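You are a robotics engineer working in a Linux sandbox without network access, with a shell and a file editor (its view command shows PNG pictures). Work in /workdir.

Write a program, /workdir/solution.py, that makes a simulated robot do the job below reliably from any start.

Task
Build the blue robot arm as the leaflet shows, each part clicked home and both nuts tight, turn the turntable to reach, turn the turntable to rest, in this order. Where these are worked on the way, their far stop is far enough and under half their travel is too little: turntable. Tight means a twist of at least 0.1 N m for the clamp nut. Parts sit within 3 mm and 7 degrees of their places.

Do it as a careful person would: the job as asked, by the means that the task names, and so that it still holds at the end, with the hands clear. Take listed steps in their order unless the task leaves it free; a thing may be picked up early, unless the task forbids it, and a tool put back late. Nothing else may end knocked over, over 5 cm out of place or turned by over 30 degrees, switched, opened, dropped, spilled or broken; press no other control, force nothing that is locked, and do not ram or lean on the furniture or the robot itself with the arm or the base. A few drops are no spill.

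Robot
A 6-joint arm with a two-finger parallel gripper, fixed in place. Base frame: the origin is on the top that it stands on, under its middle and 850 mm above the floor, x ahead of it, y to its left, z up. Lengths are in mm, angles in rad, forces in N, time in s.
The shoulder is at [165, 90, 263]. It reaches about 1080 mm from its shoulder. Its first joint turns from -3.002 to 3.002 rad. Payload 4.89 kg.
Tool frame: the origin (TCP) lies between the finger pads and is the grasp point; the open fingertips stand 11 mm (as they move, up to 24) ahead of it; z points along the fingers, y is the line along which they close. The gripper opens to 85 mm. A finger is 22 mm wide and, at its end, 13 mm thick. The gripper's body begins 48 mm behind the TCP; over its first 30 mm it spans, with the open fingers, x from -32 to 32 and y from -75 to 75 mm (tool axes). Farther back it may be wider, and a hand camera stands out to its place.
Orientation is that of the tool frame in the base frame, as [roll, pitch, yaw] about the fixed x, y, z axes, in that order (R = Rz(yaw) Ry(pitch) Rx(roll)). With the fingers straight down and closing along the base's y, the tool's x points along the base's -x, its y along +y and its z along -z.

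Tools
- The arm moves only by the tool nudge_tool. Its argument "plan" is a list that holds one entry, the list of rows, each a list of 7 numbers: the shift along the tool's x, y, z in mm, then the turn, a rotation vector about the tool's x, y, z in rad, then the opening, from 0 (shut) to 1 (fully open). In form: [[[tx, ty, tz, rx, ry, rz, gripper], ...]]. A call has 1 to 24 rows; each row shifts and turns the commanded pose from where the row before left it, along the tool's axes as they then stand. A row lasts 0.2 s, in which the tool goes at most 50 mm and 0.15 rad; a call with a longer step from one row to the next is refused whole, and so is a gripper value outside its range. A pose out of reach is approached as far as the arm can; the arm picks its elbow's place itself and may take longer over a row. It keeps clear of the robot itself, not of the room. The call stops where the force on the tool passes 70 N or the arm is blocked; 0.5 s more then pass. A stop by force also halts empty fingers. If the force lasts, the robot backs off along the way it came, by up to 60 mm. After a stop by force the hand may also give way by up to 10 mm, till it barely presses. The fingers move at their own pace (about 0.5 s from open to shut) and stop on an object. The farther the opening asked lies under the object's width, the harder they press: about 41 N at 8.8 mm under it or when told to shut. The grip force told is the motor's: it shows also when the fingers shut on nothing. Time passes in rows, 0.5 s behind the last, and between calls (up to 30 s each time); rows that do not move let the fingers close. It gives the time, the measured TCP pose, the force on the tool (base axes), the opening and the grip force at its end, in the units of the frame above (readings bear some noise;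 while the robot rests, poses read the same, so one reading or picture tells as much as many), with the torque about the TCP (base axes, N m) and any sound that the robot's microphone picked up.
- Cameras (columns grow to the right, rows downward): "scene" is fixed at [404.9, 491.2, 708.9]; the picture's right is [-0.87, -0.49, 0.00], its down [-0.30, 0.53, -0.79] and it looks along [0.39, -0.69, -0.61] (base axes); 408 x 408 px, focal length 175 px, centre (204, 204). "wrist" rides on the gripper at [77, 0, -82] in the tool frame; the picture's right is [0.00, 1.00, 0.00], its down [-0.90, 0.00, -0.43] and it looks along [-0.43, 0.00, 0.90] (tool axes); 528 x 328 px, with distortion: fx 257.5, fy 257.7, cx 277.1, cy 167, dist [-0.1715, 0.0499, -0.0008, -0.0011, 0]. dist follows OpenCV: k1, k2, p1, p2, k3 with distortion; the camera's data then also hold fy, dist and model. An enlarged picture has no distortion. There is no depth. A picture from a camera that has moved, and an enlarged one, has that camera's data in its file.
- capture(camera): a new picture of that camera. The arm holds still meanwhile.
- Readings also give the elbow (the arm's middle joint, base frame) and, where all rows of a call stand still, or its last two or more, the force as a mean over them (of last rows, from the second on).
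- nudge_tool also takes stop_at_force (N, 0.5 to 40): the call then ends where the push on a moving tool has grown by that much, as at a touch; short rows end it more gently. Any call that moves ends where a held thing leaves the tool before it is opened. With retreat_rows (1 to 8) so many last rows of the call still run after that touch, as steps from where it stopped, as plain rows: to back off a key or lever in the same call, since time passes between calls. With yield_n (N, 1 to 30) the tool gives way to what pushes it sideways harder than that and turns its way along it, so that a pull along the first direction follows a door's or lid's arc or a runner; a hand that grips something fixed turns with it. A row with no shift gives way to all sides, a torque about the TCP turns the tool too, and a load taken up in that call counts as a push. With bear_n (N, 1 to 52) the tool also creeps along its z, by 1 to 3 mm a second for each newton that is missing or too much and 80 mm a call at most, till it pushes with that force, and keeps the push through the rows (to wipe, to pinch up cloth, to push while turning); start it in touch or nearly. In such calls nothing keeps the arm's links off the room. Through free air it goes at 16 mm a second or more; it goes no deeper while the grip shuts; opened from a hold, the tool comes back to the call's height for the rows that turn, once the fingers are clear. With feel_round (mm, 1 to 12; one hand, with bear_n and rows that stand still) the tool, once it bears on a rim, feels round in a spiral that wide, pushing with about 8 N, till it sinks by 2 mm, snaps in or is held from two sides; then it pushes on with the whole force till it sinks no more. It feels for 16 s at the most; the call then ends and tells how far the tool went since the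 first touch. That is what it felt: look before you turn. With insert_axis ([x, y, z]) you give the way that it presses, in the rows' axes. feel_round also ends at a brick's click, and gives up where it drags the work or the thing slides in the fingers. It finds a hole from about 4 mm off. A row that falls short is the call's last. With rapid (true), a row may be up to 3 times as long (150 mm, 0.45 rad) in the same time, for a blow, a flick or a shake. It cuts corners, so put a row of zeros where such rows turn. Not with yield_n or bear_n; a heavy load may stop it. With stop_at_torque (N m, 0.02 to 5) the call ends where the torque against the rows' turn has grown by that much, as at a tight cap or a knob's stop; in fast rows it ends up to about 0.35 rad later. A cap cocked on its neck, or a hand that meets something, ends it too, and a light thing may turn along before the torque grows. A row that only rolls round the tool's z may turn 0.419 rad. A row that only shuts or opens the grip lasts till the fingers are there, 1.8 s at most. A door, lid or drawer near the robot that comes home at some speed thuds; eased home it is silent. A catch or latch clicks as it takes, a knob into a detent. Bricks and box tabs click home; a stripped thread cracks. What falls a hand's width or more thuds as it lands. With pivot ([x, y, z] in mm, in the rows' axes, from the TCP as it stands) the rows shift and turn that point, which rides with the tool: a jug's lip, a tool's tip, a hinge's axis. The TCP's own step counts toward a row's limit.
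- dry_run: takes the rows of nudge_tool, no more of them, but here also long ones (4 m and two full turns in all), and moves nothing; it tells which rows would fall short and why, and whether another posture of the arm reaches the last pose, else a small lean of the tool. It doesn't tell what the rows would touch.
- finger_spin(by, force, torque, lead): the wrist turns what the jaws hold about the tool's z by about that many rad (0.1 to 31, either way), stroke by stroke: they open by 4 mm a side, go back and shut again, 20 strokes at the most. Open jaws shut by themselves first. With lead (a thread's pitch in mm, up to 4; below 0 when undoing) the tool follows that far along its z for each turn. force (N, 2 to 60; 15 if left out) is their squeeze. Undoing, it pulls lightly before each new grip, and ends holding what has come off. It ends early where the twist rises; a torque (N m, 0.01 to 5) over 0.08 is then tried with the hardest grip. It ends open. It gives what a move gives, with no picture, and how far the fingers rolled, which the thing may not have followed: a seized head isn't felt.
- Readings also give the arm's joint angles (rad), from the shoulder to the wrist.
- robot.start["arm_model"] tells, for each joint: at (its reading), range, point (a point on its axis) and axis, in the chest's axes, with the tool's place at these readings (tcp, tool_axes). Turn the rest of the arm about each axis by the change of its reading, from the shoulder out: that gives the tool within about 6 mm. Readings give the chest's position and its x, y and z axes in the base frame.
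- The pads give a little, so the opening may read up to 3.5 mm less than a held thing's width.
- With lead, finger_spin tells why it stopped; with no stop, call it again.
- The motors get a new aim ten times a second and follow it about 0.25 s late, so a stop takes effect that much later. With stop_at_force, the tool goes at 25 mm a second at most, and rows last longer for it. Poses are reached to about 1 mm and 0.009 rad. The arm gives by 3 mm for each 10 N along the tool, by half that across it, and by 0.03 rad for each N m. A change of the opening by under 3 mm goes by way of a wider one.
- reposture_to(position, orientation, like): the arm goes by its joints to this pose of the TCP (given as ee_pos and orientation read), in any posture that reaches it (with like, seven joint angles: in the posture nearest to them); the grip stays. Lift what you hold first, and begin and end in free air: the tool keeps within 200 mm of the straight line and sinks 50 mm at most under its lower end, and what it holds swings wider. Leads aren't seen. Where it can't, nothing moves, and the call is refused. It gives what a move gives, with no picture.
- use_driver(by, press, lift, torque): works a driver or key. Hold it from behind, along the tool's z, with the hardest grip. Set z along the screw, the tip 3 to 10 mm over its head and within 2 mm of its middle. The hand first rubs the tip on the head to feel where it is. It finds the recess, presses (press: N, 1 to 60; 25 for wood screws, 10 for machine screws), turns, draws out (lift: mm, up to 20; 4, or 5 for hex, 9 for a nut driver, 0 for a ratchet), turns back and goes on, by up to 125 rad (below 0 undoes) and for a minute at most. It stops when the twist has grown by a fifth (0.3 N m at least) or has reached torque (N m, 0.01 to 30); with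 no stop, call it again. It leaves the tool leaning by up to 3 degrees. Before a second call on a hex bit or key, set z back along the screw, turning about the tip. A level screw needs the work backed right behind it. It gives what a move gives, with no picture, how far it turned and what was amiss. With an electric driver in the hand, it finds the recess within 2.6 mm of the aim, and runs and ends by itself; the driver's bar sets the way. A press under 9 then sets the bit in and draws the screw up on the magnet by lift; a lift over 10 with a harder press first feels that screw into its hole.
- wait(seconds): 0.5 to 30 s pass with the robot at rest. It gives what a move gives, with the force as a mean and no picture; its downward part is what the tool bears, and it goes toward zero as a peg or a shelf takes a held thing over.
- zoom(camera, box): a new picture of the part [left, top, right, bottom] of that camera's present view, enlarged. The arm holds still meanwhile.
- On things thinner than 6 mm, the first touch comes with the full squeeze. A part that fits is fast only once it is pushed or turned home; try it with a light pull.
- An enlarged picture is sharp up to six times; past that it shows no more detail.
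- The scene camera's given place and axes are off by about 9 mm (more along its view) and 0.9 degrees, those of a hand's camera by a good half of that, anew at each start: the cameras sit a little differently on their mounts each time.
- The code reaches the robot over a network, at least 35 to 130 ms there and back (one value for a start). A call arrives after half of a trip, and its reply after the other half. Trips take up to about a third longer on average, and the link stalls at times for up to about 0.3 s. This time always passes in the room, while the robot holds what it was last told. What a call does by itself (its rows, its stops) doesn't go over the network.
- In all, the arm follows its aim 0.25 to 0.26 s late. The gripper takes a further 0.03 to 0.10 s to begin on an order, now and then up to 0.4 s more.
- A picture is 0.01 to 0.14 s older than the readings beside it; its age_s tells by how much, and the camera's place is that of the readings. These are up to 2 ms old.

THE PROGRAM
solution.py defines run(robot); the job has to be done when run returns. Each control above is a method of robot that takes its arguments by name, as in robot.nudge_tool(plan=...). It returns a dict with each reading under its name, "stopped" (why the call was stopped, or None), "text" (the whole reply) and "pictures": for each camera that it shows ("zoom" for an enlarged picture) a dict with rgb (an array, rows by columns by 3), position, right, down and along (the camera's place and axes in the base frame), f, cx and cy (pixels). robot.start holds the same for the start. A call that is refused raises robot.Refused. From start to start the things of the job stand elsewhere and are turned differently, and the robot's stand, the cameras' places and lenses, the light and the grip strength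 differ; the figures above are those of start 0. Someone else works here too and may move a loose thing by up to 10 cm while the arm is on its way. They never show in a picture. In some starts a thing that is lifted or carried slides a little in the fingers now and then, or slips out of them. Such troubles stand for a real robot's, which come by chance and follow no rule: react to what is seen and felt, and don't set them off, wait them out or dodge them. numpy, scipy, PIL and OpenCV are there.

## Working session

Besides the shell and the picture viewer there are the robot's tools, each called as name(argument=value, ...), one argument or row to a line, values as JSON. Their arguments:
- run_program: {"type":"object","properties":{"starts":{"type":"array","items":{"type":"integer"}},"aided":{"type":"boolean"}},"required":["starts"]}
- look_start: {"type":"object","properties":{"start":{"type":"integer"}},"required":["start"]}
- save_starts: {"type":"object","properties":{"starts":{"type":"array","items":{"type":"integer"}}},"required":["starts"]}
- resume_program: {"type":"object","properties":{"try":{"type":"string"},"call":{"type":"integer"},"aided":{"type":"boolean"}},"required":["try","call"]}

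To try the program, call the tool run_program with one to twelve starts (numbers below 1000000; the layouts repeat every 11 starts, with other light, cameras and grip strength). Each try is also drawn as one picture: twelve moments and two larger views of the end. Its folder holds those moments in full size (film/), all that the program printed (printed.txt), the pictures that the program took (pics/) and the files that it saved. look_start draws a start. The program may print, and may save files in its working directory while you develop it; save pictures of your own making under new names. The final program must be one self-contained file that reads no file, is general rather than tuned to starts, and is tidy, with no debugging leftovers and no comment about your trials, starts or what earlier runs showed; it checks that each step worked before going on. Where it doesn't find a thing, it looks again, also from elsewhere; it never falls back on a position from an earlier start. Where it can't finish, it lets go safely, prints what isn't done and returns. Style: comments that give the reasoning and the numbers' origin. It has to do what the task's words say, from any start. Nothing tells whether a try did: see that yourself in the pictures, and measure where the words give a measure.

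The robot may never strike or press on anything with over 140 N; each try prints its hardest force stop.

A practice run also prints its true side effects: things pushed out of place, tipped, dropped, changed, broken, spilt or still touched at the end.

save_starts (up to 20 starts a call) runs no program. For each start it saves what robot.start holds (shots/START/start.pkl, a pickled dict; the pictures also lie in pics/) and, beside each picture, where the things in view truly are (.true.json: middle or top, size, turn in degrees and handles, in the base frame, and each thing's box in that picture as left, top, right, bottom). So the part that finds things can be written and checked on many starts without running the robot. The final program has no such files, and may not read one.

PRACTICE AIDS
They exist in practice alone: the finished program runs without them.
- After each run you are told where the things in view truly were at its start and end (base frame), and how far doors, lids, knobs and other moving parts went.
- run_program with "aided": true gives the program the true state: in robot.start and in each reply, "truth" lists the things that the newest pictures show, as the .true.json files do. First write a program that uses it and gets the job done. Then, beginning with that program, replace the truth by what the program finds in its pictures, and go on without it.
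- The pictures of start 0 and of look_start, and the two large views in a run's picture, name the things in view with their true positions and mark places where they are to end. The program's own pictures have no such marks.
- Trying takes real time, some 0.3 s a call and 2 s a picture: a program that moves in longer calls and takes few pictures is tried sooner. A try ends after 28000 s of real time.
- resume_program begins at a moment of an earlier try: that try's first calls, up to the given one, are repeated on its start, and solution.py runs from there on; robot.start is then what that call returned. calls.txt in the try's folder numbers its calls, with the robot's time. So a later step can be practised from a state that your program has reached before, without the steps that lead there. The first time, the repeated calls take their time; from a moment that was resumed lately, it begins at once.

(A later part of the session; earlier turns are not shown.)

```bash
cd /workdir && ls && wc -l src/*.py && cat mk.sh && cat ed.py && cat src/h_job.py
```

```text
all.png
all4.sh
an1.py
an2.py
body.pkl
cal.pkl
calib0.py
det0.png
det1.png
det10.png
det2.png
det3.png
det4.png
det5.png
det6.png
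det7.png
det8.png
det9.png
dev_fit.py
dev_fit1.py
dev_fit2.py
dev_models.py
dev_ortho.py
dv.py
e1.py
ed.py
err0.pkl
err5.pkl
errs.py
fit1.pkl
fit2.pkl
lib.py
m.png
m1.png
m2.png
m3.png
mk.sh
mont.py
o1.txt
o2.txt
ov.py
ov_bar.png
ov_base.png
ov_battery.png
ov_board.png
ov_clawservo.png
ov_clip.png
ov_elbow.png
ov_finger.png
ov_forearm.png
ov_nut.png
ov_plate.png
ov_shoulder.png
ov_table.png
ov_upper.png
pick.py
pics
pr.sh
pre.py
runs
scene0.pkl
scene1.pkl
scene10.pkl
scene2.pkl
scene3.pkl
scene4.pkl
scene5.pkl
scene6.pkl
scene7.pkl
scene8.pkl
scene9.pkl
sh2.py
sheet.py
shots
show_all.py
solution.py
src
src_018
start0
t1.py
t10.py
t11.py
t12.py
t2.py
t3.py
t4.py
t5.py
t6.py
t7.py
t8.py
t9.py
x1.py
x2.py
x3.py
x_common.py
x_log.py
x_nut.py
xc.py
xc2.py
   102 src/a_head.py
   120 src/b_solid.py
   355 src/c_vision.py
   218 src/d_kit.py
   187 src/e_arm.py
   258 src/f_bench.py
   406 src/g_plan.py
   528 src/h_job.py
  2174 total
#!/bin/bash
# lib.py = all modules; solution.py = lib + given main
cd /workdir; cat src/*.py > lib.py
if [ -n "$1" ]; then cat lib.py "$@" > solution.py; else cp lib.py solution.py; fi
def sub(f,a,b,n=1):
    f='src/'+f if not f.startswith(('src/','x_','/')) else f
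    s=open(f).read(); assert s.count(a)==n,(f,a,s.count(a)); open(f,'w').write(s.replace(a,b))
def cut(f,a,b,new):
    f='src/'+f if not f.startswith(('src/','x_','/')) else f
    s=open(f).read(); assert s.count(a)==1,(f,a,s.count(a)); i=s.index(a); j=s.index(b,i+1) if b else len(s); open(f,'w').write(s[:i]+new+s[j:])
# ---------------------------------------------------------------- the job

REACH = np.radians(120)       # the turntable's mark and far stop; REST is its other stop, at 0
PITCH = 0.8                   # of the M5 studs
# N m, call by call. A nut takes 6 turns and a call makes 3. It is tight from 0.1 on; a weak grip slips near 0.2.
TORQUES = (0.2, 0.2, 0.2, 0.17, 0.15, 0.15, 0.13, 0.13)


class Job:
    def __init__(self, robot):
        self.arm, self.bench = Robot(robot), Bench()
        self.held = self.H = self.grip = None     # the part in the hand, its pose in the tool's frame, and the grasp's number
        self.reached = self.rested = False

    # ------------------------------------------------------------ moving

    def check_hold(self):
        part = self.held
        if part and (self.arm.width < part.grasps.width[self.grip] - 5 or "left the tool" in (self.arm.stopped or "")):
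            part.T, self.held = self.bench.laid(part, (self.arm.T @ self.H)[:3, :3], self.arm.T[:3, 3]), None
            raise Setback("it slipped out of the fingers")

    def travel(self, goal):
        """Goes to a tool pose by a free way."""
        arm = self.arm
        if self.held:
            bodies = [(np.eye(4), swept(round(arm.width))), (self.H, self.held.solid.boxes)]
        else:
            bodies = [(np.eye(4), swept(round(min(arm.width, arm.aim)), round(abs(arm.width - arm.aim))))]
        stops = Space(self.bench, [self.held], arm.T[:3, 3]).route(arm.T, goal, bodies)
        if stops is None:
            raise Setback("no free way was found")
        for stop in stops:
            arrived = arm.move(stop)
            self.check_hold()
            if not arrived:
                raise Setback(f"the arm stopped on its way: {arm.stopped}")

    def visit(self, target, distance, rolls=(0,), acrosses=(0,), **wishes):
        """Brings the camera before a point; tells whether there is a free place for it."""
        T = Space(self.bench).stance(target, distance, rolls, acrosses, **wishes)
        if T is not None:
            self.arm.aim = FULL
            self.travel(T)
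        return T is not None

    # ------------------------------------------------------------ looking

    def close_looks(self, target, size, distance=210):
        """Two views of a point along sight lines that lie well apart."""
        views, sight = [], None
        for _ in range(2):
            if any(self.visit(target, far, (0, 1.5, -1.5), (0, 0.45, -0.45), unlike=sight) for far in (distance, 1.5 * distance)):
                views.append(self.arm.look(target, size))
                sight = target - views[-1].camera[:3, 3]
        if not views:
            raise Setback("the camera cannot be brought there")
        return views

    def find_base(self):
        """Finds the base by its blue turntable, from high over the bench ahead, then to either side."""
        arm, stand = self.arm, Solid(SHAPES["base"] + SHAPES["turntable"])
        arm.move(within_reach(raised(arm.T, max(0, 400 - arm.T[2, 3]))))
        for bearing in (0, -0.5, 0.5, -1, 1):
            outward = level(bearing)
            arm.move(tool_pose(FIRST_AXIS + 520 * outward + 250 * Z, 0.45 * outward - Z, 0))
            sketch = Sketch(arm.look(FIRST_AXIS + 720 * outward - 263 * Z, 2000, balance=True), 2.5)
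            spots = [sketch.rays_end(seed, DECK) for seed in sketch.blobs("blue", 6000)]
            best = None, FAIR
            for spot in [spot for spot in spots if np.linalg.norm(spot - FIRST_AXIS) < 1200][:4]:
                view = arm.look(spot, 260, balance=True)
                sketch = Sketch(view, 1.5)
                guesses = [sketch.match(stand, planar(pose(sketch.rays_end(seed, DECK), turn * Z)))
                           for seed in sketch.blobs("blue", 7000) for turn in np.arange(0, 2 * np.pi, 0.06)]
                if guesses:
                    T = max(guesses, key=lambda guess: guess[0])[1]
                    best = max(best, fit(stand, T, [view], (6, 3, 1.5), loose=(9, 9, 6, 0.015, 0.015, 0.1)), key=lambda entry: entry[1])
            if best[0] is not None:
                self.bench.set_stand(best[0], best[0])
                if self.calibrate(stand):
                    return
        raise Stuck("the base was not found")

    def calibrate(self, stand):
        """The camera sits up to a centimetre off its told place. Views of the base that differ in distance, in roll
        and in where it lies in the picture tell that from the base's own place."""
        target, views = self.bench.base[:3, 3] + 60 * Z, []
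        for distance, roll, across in ((400, 0, 0), (270, 0, 0.55), (180, 0, 0), (270, 1.6, -0.5), (220, -1.6, 0), (270, -1.6, 0.5)):
            if self.visit(target, distance, (roll,), (across,)):
                views.append(self.arm.look(target, 140))
        if len(views) < 4:
            return False
        T, support = calibrate(stand, self.bench.base, views)
        self.bench.set_stand(T, T)
        return support > FAIR

    def bring_base_near(self):
        """The nuts are spun with the hand upright, which the arm can do to 915 mm from its first axis. A base that
        stands too far off for that is slid nearer by its servo cradle (48 mm wide), though less than 5 cm."""
        arm, bench = self.arm, self.bench
        first = bench.base[:3, 3]
        inward = (FIRST_AXIS - first) * (1, 1, 0)
        way = min(44, np.linalg.norm(inward) - 845)
        if way < 20:
            return
        grips = [within_reach(bench.turntable @ pose((0, -3, 70.7 + fingertip(48)), axes(-Z, side * Y))) for side in SIDES]
        grip = min(grips, key=lambda T: abs(roll_of(T) + 0.5))
        arm.aim = 48 + ROOM
        self.travel(within_reach(raised(grip, 35)))
        if arm.move(grip, step=5, stop_at_force=6) or gap(arm.T, grip)[0] < 2:
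            arm.open(0)
            start, goal = arm.T, shifted(arm.T, way * unit(inward))
            for _ in range(3):        # the arm gives by some mm under the 12 N that it takes
                if gap(arm.T, goal)[0] < 2 or not arm.move(goal, step=3, stop_at_force=30):
                    break
            moved = (arm.T[:3, 3] - start[:3, 3]) * (1, 1, 0)
            bench.set_stand(shifted(bench.base, moved), shifted(bench.turntable, moved))
        self.let_go(48 + ROOM)
        if bench.track(self.close_looks(bench.base[:3, 3] + 40 * Z, 200, 280), True, (12, 6, 3, 1.5)) < FAIR:
            raise Stuck("the base was not seen again after sliding it nearer")

    def find_board(self):
        """The parts lie on and round a plywood board before the base."""
        bench, views = self.bench, []
        for x in (-180, -420, 120):
            if self.visit(apply(bench.base, (x, -200, 0)), 620):
                views.append(self.arm.look(apply(bench.base, (x, -200, 0)), 2000))
                score, T = bench.spot_board(views)
                if score > 0.6:
                    bench.board = T
                    return
        raise Stuck("the parts board was not found")

    def tiles(self, rings):
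        """Views 230 x 370 mm large that overlap along the board: first of the board itself, then of what is round it."""
        bench, views = self.bench, []
        spots = [[(x, 0, 0) for x in range(-340, 341, 170)] + [(x, 0, 0.4) for x in range(255, -256, -170)],
                 [(x, y, 0) for y in (-190, 190) for x in range(-425, 426, 170)] + [(510, 0, 0), (-510, 0, 0)]]
        for x, y, across in itertools.chain(*spots[:rings]):
            target = apply(bench.board, (x, y, 0))
            if self.visit(target, 400, acrosses=(across,)):
                views.append(self.arm.look(target, 230))
        return views

    def survey(self, views):
        """Brings what is known of the loose parts up to date with these views."""
        bench = self.bench
        for part in bench.loose():
            if part.T is not None and any(view.inside(view.project(part.middle)[0], 25) for view in views):
                T, support = bench.measure(part, part.T, views, (4, 2, 1.5))
                part.T = T if support > FAIR else None
        bench.search([part for part in bench.loose() if part.T is None], views)

    def find_parts(self):
        views = self.tiles(1)
        self.bench.fit_board(views)
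        self.survey(views)

    def locate(self, part):
        """Measures a part from close by. If it isn't where it was, it is sought round there, then farther and farther."""
        bench, last = self.bench, None if part.T is None else part.middle
        for rings in (None, 0, 1, 2, 2):
            if rings is not None:
                part.T = None
                if rings or last is not None:
                    self.survey(self.tiles(rings) if rings else self.close_looks(last * (1, 1, 0), 270, 330))
            if part.T is None:
                continue
            seemed = part.middle
            views = self.close_looks(seemed, part.size)
            part.T, support = bench.examine(part, views)
            if support < PLAIN:
                T = part.T
                if bench.search([part], views, PLAIN)[part] > 1.1 * support:
                    T, support = bench.examine(part, views)
                part.T = T
            if support > 0.8 * SURE:
                return views if np.linalg.norm(part.middle - seemed) < 12 else self.locate(part)
            if rings is not None:
                part.not_at.append(seemed)
        part.T = None
        raise Stuck(f"the {part.name} was not found")

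    def regard(self, view):
        """Sees where the held part is between the pads.

        One picture tells little along its sight line. So a small shift is taken to lie across that line; a large one
        is a slide, which goes straight down, or a swing about the pads.
        """
        arm, solid = self.arm, self.held.solid
        T, pads, close = arm.T @ self.H, apply(arm.T, Z * (fingertip(arm.width) - 4)), arm.T[:3, 1]
        sight, down = (pose(pads, axes(way - close * (way @ close), cross(close, way))) for way in (pads - view.camera[:3, 3], -Z))
        P, support = fit(solid, T, [view], (1.5, 1), (), (1, 0.3, 0.15, 0.01, 0.015, 0.01), sight)
        shifted_far = gap(P, T, apply(inv(T), pads))[0] > 1.2
        if shifted_far or support < SURE:
            slid, other = max((fit(solid, T, [view], (4, 2, 1), (), (0.3, 0.3, 5, 0.01, 0.15, 0.01), down,
                                   first=shifted(about(pads, swing * close) @ T, far * down[:3, 2]))
                               for far, swing in itertools.product((0, 4, 9), (0, -0.2, 0.2, -0.45, 0.45))), key=lambda entry: entry[1])
            if other > support + (-0.03 if shifted_far else 0.1):
                P, support = slid, other
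        if support > 0.7 * FAIR:
            self.H = inv(arm.T) @ P

    def inspect(self):
        """Looks over all that has been built; what has come off counts as loose again. Tells whether all sits."""
        bench, fine = self.bench, True
        split = bench.parts.index(bench.named("upper arm"))
        for group, low in ((bench.parts[:split], True), (bench.parts[split:], False)):
            parts = [part for part in group if part.seated]
            if not parts:
                continue
            corners = np.vstack([apply(part.T, part.solid.corners) for part in parts])
            views = self.close_looks((corners.min(0) + corners.max(0)) / 2, 0.7 * np.linalg.norm(np.ptp(corners, axis=0)) + 30, 300)
            bench.track(views, low, (10, 5, 2.5, 1.2))
            for part in parts:
                carried = part.carrier in ("base", "turntable") or bench.named(part.carrier).seated
                if not (carried and bench.sits(part, views)):
                    part.seated = fine = False
        return fine

    # ------------------------------------------------------------ handling

    def take(self, part, step, views):
        """Grips a part as planned, after a last look from right before it."""
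        arm, bench, grasps = self.arm, self.bench, part.grasps
        G, width = grasps.G[step.g], grasps.width[step.g]
        arm.aim = min(FULL, width + step.room)
        self.travel(drawn_back(step.T @ G, APPROACH))
        view = arm.look(part.middle, part.size)
        blockers = bench.things(but=[part])
        T, support = fit(part.solid, part.T, [view], (4, 2, 1.5), blockers, (4, 4, 0.05, 0.004, 0.004, 0.1))
        if support < 0.6 * FAIR or gap(T, part.T, part.solid.centre)[0] > 3 or (gap(T, part.T)[1] > 0.08 and not part.threaded):
            raise Setback("it no longer lies where it did")
        T, _ = fit(part.solid, part.T, views + [view], (1.5, 1), blockers, (1, 1, 0.05, 0.004, 0.004, 1e-3 if part.threaded else 0.03))
        part.T = T @ inv(part.T) @ step.T
        goal = part.T @ G
        arm.settle(drawn_back(goal, 20), within=(0.6, 0.008))
        if arm.move(goal, step=4, stop_at_force=6) and gap(arm.T, goal)[0] > 0.7:
            arm.move(goal, stop_at_force=6)
        if gap(arm.T, goal)[0] > 2.5:
            arm.move(drawn_back(goal, APPROACH), step=10)
            raise Setback("the fingers met something on their way to it")
        arm.open(0)
        if not -4.5 < arm.width - width < 3:
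            shut = arm.width
            self.let_go(width + step.room)
            raise Setback(f"the fingers shut to {shut:.0f} mm on it, not to {width:.0f}")
        # The pads centre and align the part; only its place between them is left as it was.
        off = inv(arm.T) @ goal
        self.held, self.grip, self.H = part, step.g, pose(off[:3, 3] * (1, 0, 1), rotvec(off) * Y) @ inv(G)
        if step.twist:
            self.let_go(width + ROOM)
        else:
            arm.move(raised(arm.T, 35), step=10)
            self.check_hold()

    def let_go(self, opening, back=APPROACH):
        arm = self.arm
        if self.held:
            self.held.T, self.held = arm.T @ self.H, None
        arm.open(min(FULL, opening))
        arm.move(within_reach(drawn_back(arm.T, back)), step=8)

    def park(self, planner):
        """Puts the held part down on the board."""
        arm, part, width = self.arm, self.held, self.held.grasps.width[self.grip]
        for _ in range(3):
            H, place = self.H, planner.parking(self.grip, self.H)
            if place is None:
                raise Setback("there is no room to put it down")
            leaving, lying = place
            self.travel(raised(leaving @ inv(H), 20))
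            self.regard(arm.look(apply(arm.T @ H, part.solid.centre), part.size))
            if np.all(np.less(gap(H, self.H, part.solid.centre), (2, 0.08))):
                break
        stands = apply(leaving, part.solid.corners)[:, 2].min() < BOARD[2] + 0.1       # else it has to fall a few mm
        arm.move(raised(arm.T, -24 if stands else -20), step=2.5, stop_at_force=3)
        # A part that is to topple needs room to do so between the fingers.
        topples = all(angle(leaving[2, :3], (lying @ S)[2, :3]) > 0.2 for S in part.symmetries)
        wide = topples and Space(self.bench, [part], arm.T[:3, 3]).clearance(arm.T, swept(width, 40, APPROACH)) > 3
        self.let_go(width + (40 if wide else ROOM), 2 * APPROACH if topples else APPROACH)
        part.T = lying

    def insert(self, planner):
        """Brings the held part over its seat, lines it up by one picture of both, and puts it home."""
        arm, bench, part = self.arm, self.bench, self.held
        way_round, width = inv(planner.seat) @ planner.at_seat(self.grip)[0], part.grasps.width[self.grip]
        base = "only" if part.carrier == "base" else False

        def goal(height):
            return raised(bench.seat_of(part) @ way_round @ inv(self.H), height)

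        for _ in range(4):
            self.travel(goal(part.depth + HOVER))
            aim = goal(0)
            view = arm.look(bench.seat_of(part)[:3, 3] + (part.depth + 10) * Z, max(110, part.size + 20))
            self.regard(view)
            if bench.track([view], base, blockers=[(part.solid, arm.T @ self.H)]) < FAIR:
                bench.track([view], base, (12, 6, 3, 1.5), [(part.solid, arm.T @ self.H)])
            if part.threaded and (np.hypot(*self.H[:2, 3]) > 1.3 or gap(self.H, inv(part.grasps.G[self.grip]))[0] > 3.5):
                raise Setback("it has slid too far in the fingers to be spun")
            if np.any(np.greater(gap(aim, goal(0)), (3, 0.06))):
                if Space(bench, [part], goal(0)[:3, 3]).grip_cost(goal(0), width, TIGHT, part.depth + 3) == np.inf:
                    raise Setback("it has slid in the fingers so that they would be in the way")
                continue
            arm.settle(goal(part.depth + 3), self.H[:3, 3], (0.35, 0.006))
            self.check_hold()
            home = self.screw_on() if part.threaded else self.press_home()
            # If it isn't home it is drawn out for another try; a part that won't come out has clicked unheard.
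            if not home and arm.move(raised(arm.T, part.depth + 6 - self.height()), step=3, stop_at_force=10):
                continue
            self.check_hold()
            self.let_go(width + TIGHT)
            part.T, part.seated = bench.seat_of(part), True
            if not bench.sits(part, [arm.look(part.middle, part.size)]) and not self.inspect():
                raise Setback("it is not seen in its seat")
            return
        raise Setback("it did not go into its seat")

    def height(self):
        """Of the held part over its seat."""
        return (self.arm.T @ self.H)[2, 3] - self.bench.seat_of(self.held)[2, 3]

    def bear(self, force, **options):
        """Pushes straight down with this force."""
        self.arm.send([self.arm.T] * 3, bear_n=force, insert_axis=[float(v) for v in -self.arm.T[2, :3]], **options)
        self.check_hold()

    def press_home(self):
        """Lowers the held part to a touch, then feels it in and pushes till it clicks. Tells whether it is home."""
        arm, part = self.arm, self.held
        overhang = np.linalg.norm((self.bench.seat_of(part) - self.bench.turntable)[:2, 3]) > 60 and part.carrier != "base"
        arm.has_heard("snap")
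        touched = not arm.move(raised(arm.T, -self.height() - 5), step=1.5 if overhang else 2.5, stop_at_force=4)
        self.check_hold()
        # Out on the forearm, more than 12 N could tip the base, which weighs little more than that.
        for force in (6, 9, 12) if overhang else (10, 15, 22):
            if arm.has_heard("snap") or (not part.clicks and touched and self.height() < 1.5):
                return True
            if not touched or self.height() < -6:
                return False
            self.bear(force, feel_round=2)
        return arm.has_heard("snap") or (not part.clicks and self.height() < 1.5)

    def screw_on(self):
        """Sets the held nut on its stud and spins it down, clockwise from above, till it is tight."""
        arm = self.arm
        # The thread takes it 4.4 mm over the bar; on the stud's end it would stand 6.2 mm over it.
        touched = not arm.move(raised(arm.T, 1.5 - self.height()), step=1.5, stop_at_force=3)
        self.check_hold()
        if not touched:
            return False
        if self.height() > 5.6:
            self.bear(5, feel_round=2)
        part, width = self.held, self.held.grasps.width[self.grip]
        lowest = self.bench.seat_of(part)[:3, 3] + part.grasps.G[self.grip][2, 3] * Z       # the TCP on the tight nut
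        part.T, self.held = arm.T @ self.H, None      # from here on the fingers keep letting go of it
        for torque in TORQUES:
            text = arm.call("finger_spin", by=31, force=15, torque=torque, lead=PITCH)["text"]
            arm.aim = width + 8                       # as the call leaves them
            if "rose to the torque" in text:
                return True
            if "nothing" in text:
                break
            # The tool follows the thread even while the pads slip on the nut, and may creep aside.
            centred = pose((*lowest[:2], max(lowest[2], arm.T[2, 3])), arm.T[:3, :3])
            if gap(arm.T, centred)[0] > 1.2:
                arm.send([centred])
        self.let_go(width + ROOM)
        raise Setback("it fell off its stud" if "nothing" in text else "it did not come tight")

    # ------------------------------------------------------------ building

    def plan(self, part, straight=True):
        """A planner and its first step for a part; the step is None if there is no way."""
        planner = Planner(self.bench, part)
        steps = (planner.first_step(straight, twist) for twist in (0, 0.35, -0.35, 0.7, -0.7))
        return planner, next(filter(None, steps), None)

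    def handle(self, part, straight=True):
        """Takes a part one step on: into its seat, if that is allowed and can be done in one go."""
        views = self.locate(part)
        planner, step = self.plan(part, straight)
        if step is None:
            return self.make_room(part)
        try:
            self.take(part, step, views)
            if self.held and step.straight:
                self.insert(planner)
            elif self.held:
                self.park(planner)
        except Setback as setback:
            if "no longer lies" not in str(setback):
                part.grasps.spurn(step.g)
            raise

    def make_room(self, part):
        """Moves the nearest loose part that can be moved away from one that cannot be taken."""
        def distance(other):
            return other.solid.distance(apply(inv(other.T) @ part.T, part.solid.skin[::9])).min()

        for other in sorted((other for other in self.bench.loose() if other is not part and other.T is not None), key=distance):
            if distance(other) < 40 and self.plan(other, False)[1]:
                return self.handle(other, False)
        raise Setback("no grip on it was found")

    def next_part(self):
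        """The part to handle next and whether it is to go into its seat. Before the forearm reaches out over the
        bench, the parts that would then be hard to get at are moved."""
        part, *later = self.bench.loose()
        if part.name == "forearm":
            for other in later:
                if other.T is not None and not other.cleared:
                    other.cleared = True
                    step = Planner(self.bench, other, self.bench.to_come(other), later[:later.index(other)] + [part]).first_step()
                    if (step is None or step.cost > AGAIN + 4) and apply(inv(self.bench.base), other.middle)[0] < 40:
                        return other, False
        return part, True

    def recover(self):
        """After a setback: gets the hand empty and free, and what is known up to date."""
        arm, part = self.arm, self.held
        if part:
            try:
                self.park(Planner(self.bench, part))
            except Setback:
                if self.held:
                    self.put_aside()
        elif arm.aim < arm.width:
            arm.open(min(FULL, arm.width + TIGHT))
        if arm.has_heard("pop"):
            self.inspect()

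    def put_aside(self):
        """Sets the held part down as it hangs from the upright hand, on the emptiest spot of the board."""
        arm, part = self.arm, self.held
        over = within_reach(tool_pose(Space(self.bench, [part]).spots(part)[0] + 150 * Z, -Z, roll_of(arm.T)))
        try:
            self.travel(over)
        except Setback:       # then it feels its way there, high over the work
            arm.move(*(within_reach(raised(T, 330 - T[2, 3])) for T in (arm.T, over)), over, stop_at_force=6)
        lowest = apply(arm.T @ self.H, part.solid.corners)[:, 2].min()
        arm.move(raised(arm.T, BOARD[2] - 3 - lowest), step=4, stop_at_force=3)
        self.let_go(arm.width + ROOM)

    def build(self):
        tries = collections.Counter()
        while self.bench.loose() or not self.inspect():
            part, straight = self.next_part()
            tries[part] += 1
            if tries[part] > 14:
                raise Stuck(f"the {part.name} could not be put in")
            try:
                self.handle(part, straight)
                if self.arm.has_heard("pop"):
                    self.inspect()
            except Setback as setback:
                print(f"{part.name}: {setback}")
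                with contextlib.suppress(Setback):
                    self.recover()

    # ------------------------------------------------------------ the turntable

    def astride(self, turned, lean, side):
        """The tool pose with the fingers on either side of the forearm's beam, 12 mm down, at this turntable angle."""
        bench = self.bench
        beam = bench.base @ pose(turn=turned * Z) @ inv(bench.turntable) @ bench.named("forearm").T
        z = unit(np.tan(lean) * unit((bench.base[:3, 3] - FIRST_AXIS) * (1, 1, 0)) - Z)
        return pose(apply(beam, (-56, 0, 10)) - z * fingertip(22), axes(z, side * beam[:3, 0]))

    def turn_to(self, goal):
        """Leads the built arm round to one of its stops between loose fingers, which put no twist on its joints."""
        arm, bench = self.arm, self.bench
        start, way = bench.turned, 1 if goal else -1
        for lean, side in itertools.product(np.arange(0, 0.6, 0.1), SIDES):
            poses = [self.astride(turned, lean, side) for turned in np.linspace(-0.25, REACH + 0.25, 14)]
            if (all(links(T) is not None and links(drawn_back(T, APPROACH)) is not None for T in poses)
                    and abs(np.diff([roll_of(T) for T in poses])).max() < 1):
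                break
        else:
            raise Stuck("the forearm cannot be reached all the way round")
        arm.aim = 22
        self.travel(drawn_back(self.astride(start, lean, side), APPROACH))
        if arm.move(self.astride(start, lean, side), step=3, stop_at_force=4):
            # The beam lags the fingers by about 0.07 rad. The last stretch goes at 3 mm a second, so as to touch gently.
            near = goal - way * 0.08
            if way * (near - start) > 0:
                arm.follow([self.astride(a, lean, side) for a in np.linspace(start, near, 2 + int(abs(near - start) / 0.04))], stop_at_force=7)
            else:
                near = start
            if not arm.stopped:
                arm.follow([self.astride(a, lean, side) for a in np.arange(near, goal + way * 0.2, way * 0.007)], stop_at_force=4)
            arm.move(self.astride(goal, lean, side), step=2)
            bench.set_stand(bench.base, bench.base @ pose(turn=goal * Z))
        arm.move(drawn_back(arm.T, APPROACH), step=8)
        views = self.close_looks(apply(bench.turntable, (-60, 0, 120)), 300, 380)
        bench.track(views, True, (12, 6, 3, 1.5))
        return abs(bench.turned - goal) < 0.05

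    def do(self):
        self.find_base()
        self.bring_base_near()
        self.find_board()
        self.find_parts()
        self.build()
        self.reached = any(self.turn_to(REACH) for _ in range(3))
        self.rested = any(self.turn_to(0) for _ in range(3))

    def finish(self):
        """Leaves the hand empty, open and clear of the work, and tells what is not done."""
        if self.held:
            self.put_aside()
        if self.bench.base is not None:
            with contextlib.suppress(Setback):
                self.visit(apply(self.bench.base, (-220, -220, 0)), 420)
        undone = ([f"the {part.name} is not in" for part in self.bench.loose()]
                  + ["the turntable was not turned to REACH"] * (not self.reached)
                  + ["the turntable was not turned back to REST"] * (not self.rested))
        print("Not done: " + "; ".join(undone) + "." if undone else "The arm is built, and was turned to REACH and back to REST.")


def run(robot):
    job = Job(robot)
    try:
        job.do()
    except (Stuck, Setback, robot.Refused) as trouble:
        print(f"Giving up: {trouble}.")
    job.finish()
```

```bash
cd /workdir && cat src/a_head.py src/b_solid.py src/d_kit.py
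```

```text
"""Builds the kit's robot arm as its leaflet shows, then turns it to REACH and back to REST.

Lengths are in mm, angles in rad, forces in N. A pose is a 4 x 4 matrix.
"""
import collections
import contextlib
import functools
import itertools

import cv2
import numpy as np
from scipy.spatial import ConvexHull
from scipy.spatial.transform import Rotation

X, Y, Z = np.eye(3)


# ---------------------------------------------------------------- poses

def unit(v):
    v = np.asarray(v, float)
    return v / np.sqrt((v * v).sum(-1, keepdims=True) + 1e-24)


def cross(a, b):
    """The cross product; for single vectors it is ten times as quick as numpy's."""
    return np.array([a[1] * b[2] - a[2] * b[1], a[2] * b[0] - a[0] * b[2], a[0] * b[1] - a[1] * b[0]])


def pose(position=(0, 0, 0), turn=(0, 0, 0)):
    """A pose from a position and a rotation vector or matrix."""
    T = np.eye(4)
    turn = np.asarray(turn, float)
    T[:3, :3] = turn if turn.ndim == 2 else cv2.Rodrigues(turn)[0]
    T[:3, 3] = position
    return T


def axes(z, x):
    """The rotation matrix with this z axis whose x axis is nearest to x."""
    z = unit(z)
    x = unit(x - z * np.dot(x, z))
    return np.array([x, cross(z, x), z]).T


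def inv(T):
    return pose(-T[:3, :3].T @ T[:3, 3], T[:3, :3].T)


def apply(T, points):
    return np.asarray(points, float) @ T[:3, :3].T + T[:3, 3]


def rotvec(R):
    return cv2.Rodrigues(np.ascontiguousarray(R[:3, :3]))[0].ravel()


def shifted(T, by):
    return pose(by) @ T


def raised(T, by):
    return shifted(T, by * Z)


def drawn_back(T, by):
    """A tool pose moved back along its own axis."""
    return T @ pose(-by * Z)


def planar(T):
    """The nearest pose that stands upright on the bench."""
    return pose((T[0, 3], T[1, 3], 0), heading(T[:3, 0]) * Z)


def about(point, turn):
    """The motion that turns things about this point."""
    return pose(point, turn) @ pose(-np.asarray(point, float))


def gap(A, B, point=(0, 0, 0)):
    """How far two poses of a thing are apart, at this point of it: (mm, rad)."""
    return np.linalg.norm(apply(A, point) - apply(B, point)), np.linalg.norm(rotvec(inv(A) @ B))


def angle(a, b):
    return np.arccos(np.clip(np.dot(unit(a), unit(b)), -1, 1))


def heading(v):
    return np.arctan2(v[1], v[0])


def wrap(a):
    return (a + np.pi) % (2 * np.pi) - np.pi


def level(a):
    """The level unit vector with this heading."""
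    return np.array([np.cos(a), np.sin(a), 0.0])


# ---------------------------------------------------------------- solids

# Those up to black are rare enough on the bench to tell a part from its background.
COLOURS = ["blue", "green", "red", "purple", "orange", "gold", "black", "brass", "white", "grey", "wood", "hole", "hand"]


class Piece:
    """A convex piece of a solid: its corners, colour and the radius that its edges are rounded by.

    A piece of colour "hole" stands for the mouth of a bore: it is seen, but cannot be touched.
    """

    def __init__(self, corners, colour, radius=0.3):
        self.corners, self.colour, self.radius = np.array(corners, float), colour, radius

    def moved(self, T):
        return Piece(apply(T, self.corners), self.colour, self.radius)

    def faces_and_edges(self):
        hull = ConvexHull(self.corners)
        planes = hull.equations
        edges = []
        for i, (simplex, neighbours) in enumerate(zip(hull.simplices, hull.neighbors)):
            for k, j in enumerate(neighbours):
                if j > i and planes[i, :3] @ planes[j, :3] < 0.9999:
                    edges.append((*np.delete(simplex, k), planes[i, :3], planes[j, :3]))
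        first = np.unique(planes.round(4) + 0.0, axis=0, return_index=True)[1]
        return planes[first], edges, self.corners[hull.simplices]


def box(x, y, z, colour, radius=0.3):
    return Piece(list(itertools.product(x, y, z)), colour, radius)


def prism(outline, span, colour, axis=2, radius=0.3):
    """An outline in the two other axes, drawn out over span along this axis."""
    return Piece([np.insert(np.array(p, float), axis, h) for p in outline for h in span], colour, radius)


def cylinder(centre, r, span, colour, axis=2, radius=0.2, sides=20):
    a = np.arange(sides) * 2 * np.pi / sides
    r = r * 2 / (1 + np.cos(np.pi / sides))       # the polygon straddles the circle
    return prism(np.add(centre, r * np.column_stack([np.cos(a), np.sin(a)])), span, colour, axis, radius)


def tenon(x, y, z, colour, chamfer=1.5, rise=2.5):
    """A box whose top is chamfered all round."""
    top = [(x[0] + chamfer, x[1] - chamfer), (y[0] + chamfer, y[1] - chamfer), (z[1],)]
    return Piece(list(itertools.product(x, y, (z[0], z[1] - rise))) + list(itertools.product(*top)), colour)


def wall(axis, inner, outer, span, z, colour, lead=(1.3, 2.0)):
    """A pocket's wall between inner and outer along this level axis, its inner top edge cut off as a lead-in."""
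    step = np.sign(outer - inner) * lead[0]
    section = [(inner, z[0]), (outer, z[0]), (outer, z[1]), (inner + step, z[1]), (inner, z[1] - lead[1])]
    return prism(section, span, colour, 1 - axis, radius=0.2)


class Solid:
    """A union of convex pieces, with points along its edges (to see it by) and on its skin (to touch it by)."""

    def __init__(self, pieces, spacing=1.5):
        self.pieces = pieces
        planes, rows, triangles = [], [], []
        for k, piece in enumerate(pieces):
            faces, edges, facets = piece.faces_and_edges()
            planes.append(faces)
            if piece.colour != "hole":
                triangles.extend(facets)
            for i, j, n1, n2 in edges:
                a, b = piece.corners[i], piece.corners[j]
                length = np.linalg.norm(b - a)
                count = max(1, int(length / spacing))
                for t in (np.arange(count) + 0.5) / count:
                    rows.append([*(a + t * (b - a)), *(b - a) / length, *n1, *n2, piece.radius, k, i, j, t])
        self.starts = np.cumsum([0] + [len(p) for p in planes[:-1]])
        self.planes = np.vstack(planes).astype(np.float32)
        self.owner = np.repeat(np.arange(len(pieces)), [len(p) for p in planes])
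        self.colours = np.array([COLOURS.index(p.colour) for p in pieces])
        self.corners = np.vstack([p.corners for p in pieces])
        self.low, self.high = self.corners.min(0), self.corners.max(0)
        self.centre = (self.low + self.high) / 2
        self.reach = np.linalg.norm(self.corners - self.centre, axis=1).max()
        rows = np.array(rows)
        self.edges = rows[self.distance(rows[:, :3]) > -0.05]
        self.triangles = np.array(triangles)
        self.boxes = np.array([(p.corners.min(0), p.corners.max(0)) for p in pieces])

    def skin(self):
        """Points about 2 mm apart all over the surface."""
        points = []
        for a, b, c in self.triangles:
            n = int(max(np.linalg.norm(b - a), np.linalg.norm(c - a), np.linalg.norm(c - b)) / 2) + 1
            u, v = np.nonzero(np.add.outer(np.arange(n + 1), np.arange(n + 1)) <= n)
            points.append(a + np.outer(u / n, b - a) + np.outer(v / n, c - a))
        points = np.vstack(points)
        points = points[np.unique(np.floor(points / 1.5 + 0.123), axis=0, return_index=True)[1]]
        return np.vstack([points[self.distance(points) > -0.05], self.corners])

    def distance(self, points):
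        """From the surface, below 0 inside; near edges it is a little less than the true one."""
        heights = np.asarray(points, np.float32) @ self.planes[:, :3].T + self.planes[:, 3]
        return np.maximum.reduceat(heights, self.starts, axis=1).min(1)

    def cast(self, origin, rays, shrink=0.0):
        """Where unit rays from origin first meet the solid: their length (inf for a miss) and the face's number."""
        height = (self.planes[:, :3] @ origin + self.planes[:, 3] + shrink).astype(np.float32)
        slope = self.planes[:, :3] @ rays.T.astype(np.float32)
        slope[slope == 0] = 1e-9
        t = -height[:, None] / slope
        entering = np.where(slope < 0, t, np.float32(0))
        enter = np.maximum.reduceat(entering, self.starts)
        leave = np.minimum.reduceat(np.where(slope < 0, np.float32(np.inf), t), self.starts)
        enter[(enter > leave) | (enter <= 0)] = np.inf
        length = enter.min(0)
        face = np.argmax((entering == length) & (self.owner[:, None] == enter.argmin(0)), axis=0)
        return length, face


# ---------------------------------------------------------------- the kit
# All sizes are measured on the kit itself. Each part is drawn as it sits in the leaflet: z up, the servo horns
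# facing -y, the arm pointing along -x, and the origin at its foot (under its socket, if it has one).

SIDES = (-1, 1)
BOARD = (225, 88, 8)      # the plywood parts board: half its length and width, and its thickness
DECK = 68.5               # the turntable's top
STUD = (34.0, 16.1)       # the studs stand at plus and minus this x
POST_TOP = 88.4           # the clamp bar lies on the posts under the studs


def span(half, middle=0.0):
    return middle - half, middle + half


def pocket(middle, inner, outer, z, colour):
    """Four walls round a pocket, from their inner and outer half sizes."""
    x, y = middle
    return ([wall(0, x + s * inner[0], x + s * outer[0], span(outer[1], y), z, colour) for s in SIDES]
            + [wall(1, y + s * inner[1], y + s * outer[1], span(inner[0], x), z, colour) for s in SIDES])


def cradle(x, inner, outer, back, slot, front, z):
    """A servo's seat: a back wall, and side walls with a slot for its lugs."""
    return ([wall(1, *back, span(inner, x), z, "blue")]
            + [wall(0, x + s * inner, x + s * outer, y, z, "blue")
               for s in SIDES for y in ((slot[1], back[1]), (front, slot[0]))])


def socket(colour):
    """The block that goes over a 16 x 6 mm tenon."""
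    return [box(span(11.9), span(6.9), (0, 21.9), colour, 0.5), box(span(9), span(4), (-0.05, 1), "hole", 0)]


def servo(colour, half, height, lugs, label, shaft, shoulder):
    """A lying servo with its lugs, its label and its white horn, whose tenon points up from shoulder."""
    x, y = shaft
    return [box(span(half[0]), span(half[1]), (0, height), colour, 0.7),
            box(span(lugs[0]), span(1.15, lugs[1]), (1.1, height - 1.2), colour, 0.4),
            box(span(label[0]), span(4.15, label[1]), (height - 1, height + 0.05), "white", 0),
            cylinder((x, height / 2), 5.5, (-half[1] - 2, -half[1]), colour, 1, sides=12),
            cylinder((x, height / 2), 7, span(3.9, y), "white", 1, sides=16),
            box(span(11, x), span(3.9, y), (height / 2 + 0.2, shoulder), "white", 0.7),
            tenon(span(8.05, x), span(3.05, y), (shoulder, shoulder + 17.4), "white")]


def claw_finger(colour, side):
    """side is 1 for the finger at the front, which bends out towards -y, and -1 for its mirror image."""
    def mirrored(points):
        return [(x, side * y) for x, y in points]

    return ([box((4.2 * s, 7.9 * s), span(7.9), (0, 11.9), colour) for s in SIDES]
            + [box(span(4.2), (4.2 * s, 7.9 * s), (0, 11.9), colour) for s in SIDES]
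            + [prism(mirrored([(-7, 2.8), (-7, -7.7), (-30, -18.2), (-33.2, -10.2)]), (0, 10.1), colour, radius=0.5),
               prism(mirrored([(-30.7, -14.8), (-32.7, -17.9), (-58, -3.3), (-58, 4.8), (-50.3, 4.8)]),
                     (0, 10.1), colour, radius=0.5),
               box((-57.8, -49.3), (4.8 * side, 5.9 * side), (0.5, 9.6), "black", 0),
               box(span(6), (7.9 * side, 10.5 * side), (0, 5), colour)])


def base_pieces():
    screws = [cylinder((x, 55.4 * s), 2.6, (8, 9.4), "grey", radius=0, sides=10) for x in (-89.4, 121.2) for s in SIDES]
    return ([box((-99.6, 131.6), span(65.8), (0, 9), "white", 1), cylinder((0, 0), 47.8, (9, 62), "white", sides=28),
             box(span(28, 97.6), span(19.8, -22.1), (9, 12), "black"),
             box(span(19.3, 98), span(2.2, -9), (12, 21), "black"), box(span(14.3, 98), span(2.2, -35), (12, 21), "black")]
            + [cylinder((98.2 + 12 * s, 31.9), 2.7, (8, 9.1), "brass", radius=0, sides=12) for s in SIDES]
            + pocket((98.2, 31.9), (26.6, 15.5), (30, 18.8), (9, 17.9), "white") + screws)


def turntable_pieces():
    return ([cylinder((0, 0), 47.7, (63.1, DECK), "blue", sides=48),
             prism([(-47.8, 0), (-37.8, 5.3), (-37.8, -5.3)], (DECK - 1, DECK + 0.05), "white", radius=0)]
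            + cradle(0, 20.5, 24, (27.5, 31), (-2.4, 1.2), -10.8, (DECK, 78.7))
            + [cylinder((s * STUD[0], STUD[1]), 6.45, (DECK, POST_TOP), "blue", radius=0.6) for s in SIDES]
            + [cylinder((s * STUD[0], STUD[1]), 2.55, (POST_TOP, 102.8), "grey", radius=0.6, sides=12) for s in SIDES])


SHAPES = {
    "base": base_pieces(),
    "turntable": turntable_pieces(),
    "parts board": [box(span(BOARD[0]), span(BOARD[1]), (0, BOARD[2]), "wood")]
    + [tenon(span(8, x), span(3, y), (BOARD[2], 23.6), "grey") for x, y in ((-178.3, 38.1), (-92.2, -62))],
    "battery pack": [box(span(25.85), span(14.85), (0, 21.7), "orange", 1.5),
                     box((19.6, 22), span(14.95), (-0.1, 21.8), "black", 1.5)],
    "control board": [box(span(27), span(17.9), (8, 9.5), "black", 0), box((15.1, 28.9), span(5.95), (9.5, 19.7), "grey", 0.4),
                      box(span(17), span(0.4, 13), (0, 8), "hand", 0), box(span(12), span(0.4, -13), (0, 8), "hand", 0)]
    + [cylinder((-20, 4.5 * s), 3.2, (9.5, 16.5), "grey", sides=12) for s in SIDES],
    "shoulder servo": servo("black", (19.75, 18.35), 20.2, (26.85, -8.75), (15.1, 13.8), (-10, -27.85), 20.8),
    "clamp bar": [box(span(42.9), span(7.95), (0, 7.8), "blue")]
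    + [cylinder((s * STUD[0], 0), 3.1, (-0.05, 7.85), "hole", radius=0, sides=16) for s in SIDES],
    "clamp nut": [cylinder((0, 0), 8.35, (3.8, 12.8), "brass", radius=0.4), cylinder((0, 0), 5.4, (0, 3.8), "brass", sides=16),
                  cylinder((0, 0), 2.8, (-0.05, 12.85), "hole", radius=0, sides=12)],
    "upper arm": socket("blue") + cradle(-11.5, 16.4, 19.9, (28.9, 32.5), (7.2, 10.2), -0.9, (101.1, 109))
    + [prism([(-11.9, 21.9), (11.9, 21.9), (3.3, 96.1), (-26.7, 96.1)], span(3.9), "blue", 1),
       prism([(-2.5, 21.9), (2.5, 21.9), (-9, 96.1), (-14, 96.1)], (3.9, 7), "blue", 1),
       prism([(7, 71), (7, 96.1), (27.9, 96.1)], span(3, -11.6), "blue", 0),
       box(span(19.9, -11.5), (-3.8, 32.5), (96.1, 101.1), "blue", 0.6)],
    "elbow servo": servo("purple", (15.65, 14.8), 17, (22.85, -5), (12.1, 10.55), (-7.95, -24.25), 17.5),
    "servo clip": [box(span(24.1), span(6.95), (22, 26), "white", 0.5)]
    + [box((20.5 * s, 24.2 * s), span(6.95), (0, 22), "white") for s in SIDES],
    "forearm": socket("green") + [box((-101, 0), span(2.9), (0.4, 21.8), "green", 0.5),
                                  box(span(10.8, -101), span(6.9), (0.3, 21.8), "green", 0.7),
                                  tenon(span(8, -101), span(2.95), (21.8, 39.3), "green")],
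    "claw plate": socket("blue") + pocket((-26.05, 0), (6.4, 11.9), (9.5, 15), (4.4, 12.7), "blue")
    + [box((-40, -11.9), span(13), (0, 4.4), "blue", 0.7), box((-63.7, -40), span(24.8), (0, 4.4), "blue", 1)]
    + [tenon(span(4, -53.05), span(4, 12 * s), (4.4, 19.9), "blue", rise=2) for s in SIDES],
    "claw servo": [box(span(5.95), span(11.35), (0, 21.3), "red", 0.6), box(span(5.95), span(16), (15.2, 17.6), "red", 0.4),
                   cylinder((0, -5.55), 5.4, (21.3, 26), "red", radius=0.5, sides=16),
                   cylinder((0, -5.55), 5.15, (26, 29.4), "white", radius=0.5, sides=16),
                   cylinder((0, 1.4), 2.8, (21.3, 25), "red", radius=0.6, sides=12)],
    "green claw finger": claw_finger("green", 1),
    "blue claw finger": claw_finger("blue", -1),
}
SOLIDS = {name: Solid(pieces, 0.8 if name == "clamp nut" else 1.5) for name, pieces in SHAPES.items()}


def resting_attitudes(solid, weight_at, symmetries):
    """The rotations in which a solid lies still on a level surface, and the tilt that it takes to tip it from each."""
    hull = ConvexHull(solid.corners)
    downs, tilts = [], []
    for plane in hull.equations[np.argsort(-hull.equations @ np.r_[weight_at, 1])]:
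        down, height = plane[:3], -plane @ np.r_[weight_at, 1]
        if any(angle(S[:3, :3] @ down, other) < 0.2 for other in downs for S in symmetries):
            continue
        feet = solid.corners[solid.corners @ down + plane[3] > -0.3]
        flat = (feet - weight_at) @ axes(down, np.eye(3)[np.abs(down).argmin()])[:, :2]
        tilt = np.arctan2(-ConvexHull(flat, qhull_options="QJ").equations[:, 2].max(), height)
        if tilt > 0.12:
            downs.append(down)
            tilts.append(tilt)
    return [axes(-down, np.eye(3)[np.abs(down).argmin()]).T for down in downs], tilts


class Part:
    """One of the kit's parts, with where it belongs and what is known of it now.

    It sits at seat in the frame of its carrier, and goes in by depth. Each of its grips is a block of it
    that the pads may squeeze: (x span, y span, z span, the axis that they close along[, a turn about z]).
    """

    def __init__(self, name, colour, carrier, seat, depth, grips, symmetries=(), shape=None):
        self.name, self.colour, self.carrier, self.seat, self.depth = name, colour, carrier, pose(seat), depth
        self.grips, self.symmetries = grips, [np.eye(4), *symmetries]
        self.solid = solid = SOLIDS[shape or name]
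        grid = np.stack(np.meshgrid(*(np.arange(a + 0.7, b, 1.5) for a, b in zip(solid.low, solid.high))), -1).reshape(-1, 3)
        self.weight_at = grid[solid.distance(grid) < 0].mean(0)
        self.rests, self.steadiness = resting_attitudes(solid, self.weight_at, self.symmetries)
        self.threaded = shape == "clamp nut"
        self.clicks = not name.startswith("clamp")
        self.T = None                 # where it was last seen; None while that isn't known
        self.not_at = []              # where it seemed to be from afar, and was not
        self.seated = self.cleared = False

    def grasps(self):
        return Grasps(self)

    def falls_to(self, up, rest):
        """Whether the part topples into this resting attitude if it is let go on the bench with this direction of it up."""
        arms = self.solid.corners - self.weight_at
        for _ in range(200):
            foot = arms[(arms @ up).argmin()]
            up = unit(up + 0.03 * unit(foot - up * (foot @ up)))
        return any(angle(S[:3, :3] @ up, rest[2]) < 0.1 for S in self.symmetries)

    @property
    def middle(self):
        return apply(self.T, self.solid.centre)

    @property
    def size(self):
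        """The height of a picture that holds all of it."""
        return 2 * self.solid.reach + 22


def kit():
    """The parts, in the order of the leaflet's steps."""
    def nut(name, side):
        return Part(name, "gold", "clamp bar", (side * STUD[0], 0, 7.8), 7, [(span(2), span(8.35), (3.8, 12.8), 1)],
                    [pose(turn=Z * k * np.pi / 12) for k in range(1, 24)], "clamp nut")

    def finger(colour, side):
        return Part(colour + " claw finger", colour, "claw plate", (-53.05, -12 * side, 4.4), 16,
                    [((-32, -10), span(4.6, 0.5 * side), (0, 10.1), 1, 0.44 * side), ((-30, -7), span(9, -9 * side), (0, 10.1), 2)])

    half_turns = [about((0, 0, 3.9), np.pi * axis) for axis in (Z, X, Y)]
    return [
        Part("battery pack", "orange", "base", (98.2, 31.9, 9.8), 9,
             [(span(24), span(14.85), (1.5, 20.2), 1), (span(25.85), span(13), (1.5, 20.2), 0), (span(24), span(13), (0, 21.7), 2)]),
        Part("control board", "black", "base", (98, -22, 15.8), 6,
             [(span(26), span(17.9), (6.5, 9.5), 1), ((15.5, 28.5), span(5.95), (9.5, 19.7), 1),
              ((-27, 28.9), span(4), (8, 10.5), 0)]),
        Part("shoulder servo", "black", "turntable", (0, 8.2, DECK + 0.4), 10,
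             [(span(19), span(18.35), (0.7, 19.5), 1), (span(19.75), (-7, 17.6), (0.7, 19.5), 0), (span(19), span(17.6), (0, 20.2), 2)]),
        Part("clamp bar", "blue", "turntable", (0, STUD[1], POST_TOP + 0.4), 15,
             [(span(40), span(7.95), (0, 7.8), 1), (span(28), span(7.9), (0, 7.8), 2)], half_turns),
        nut("left clamp nut", -1),
        nut("right clamp nut", 1),
        Part("upper arm", "blue", "shoulder servo", (-10, -27.85, 21.4), 18,
             [(span(19.9, -11.5), (-1, 32), (96.5, 108), 0), (span(11.9), span(6.5), (0.5, 21.5), 0),
              (span(11.5), span(6.9), (0.5, 21.5), 1)]),
        Part("elbow servo", "purple", "upper arm", (-11.5, 13.7, 101.1), 8,
             [(span(15.65), (-3.5, 14), (0.7, 16.3), 0), (span(15), span(14.8), (0.7, 16.3), 1), (span(15), span(14), (0, 17), 2)]),
        Part("servo clip", "white", "upper arm", (-11.5, 22, 96), 22,
             [(span(24.2), span(6.9), (8, 25.5), 0), (span(23), span(6.95), (22, 26), 1)], [pose(turn=np.pi * Z)]),
        Part("forearm", "green", "elbow servo", (-7.95, -24.25, 17.9), 18,
             [(span(11.4), span(6.9), (0.5, 21.4), 1), ((-89, -13), span(2.9), (1, 21.3), 1),
              (span(8, -101), span(2.9), (22, 36.8), 0), ((-89, -13), span(2.5), (0.4, 21.8), 2)]),
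        Part("claw plate", "blue", "forearm", (-101, 0, 22), 18,
             [(span(11.4), span(6.9), (0.5, 21.4), 1), ((-63, -41), span(24.8), (0.5, 4), 1), (span(9, -26), span(15), (4.4, 12.7), 1),
              (span(11), span(6.5), (0, 21.9), 2), ((-63.7, -40), span(24), (0.5, 4), 0)]),
        Part("claw servo", "red", "claw plate", (-26.05, 0, 4.4), 9,
             [(span(5.5), span(16), (15.2, 17.6), 1), (span(5.95), span(11), (0.6, 20.7), 0)]),
        finger("green", 1),
        finger("blue", -1),
    ]
```

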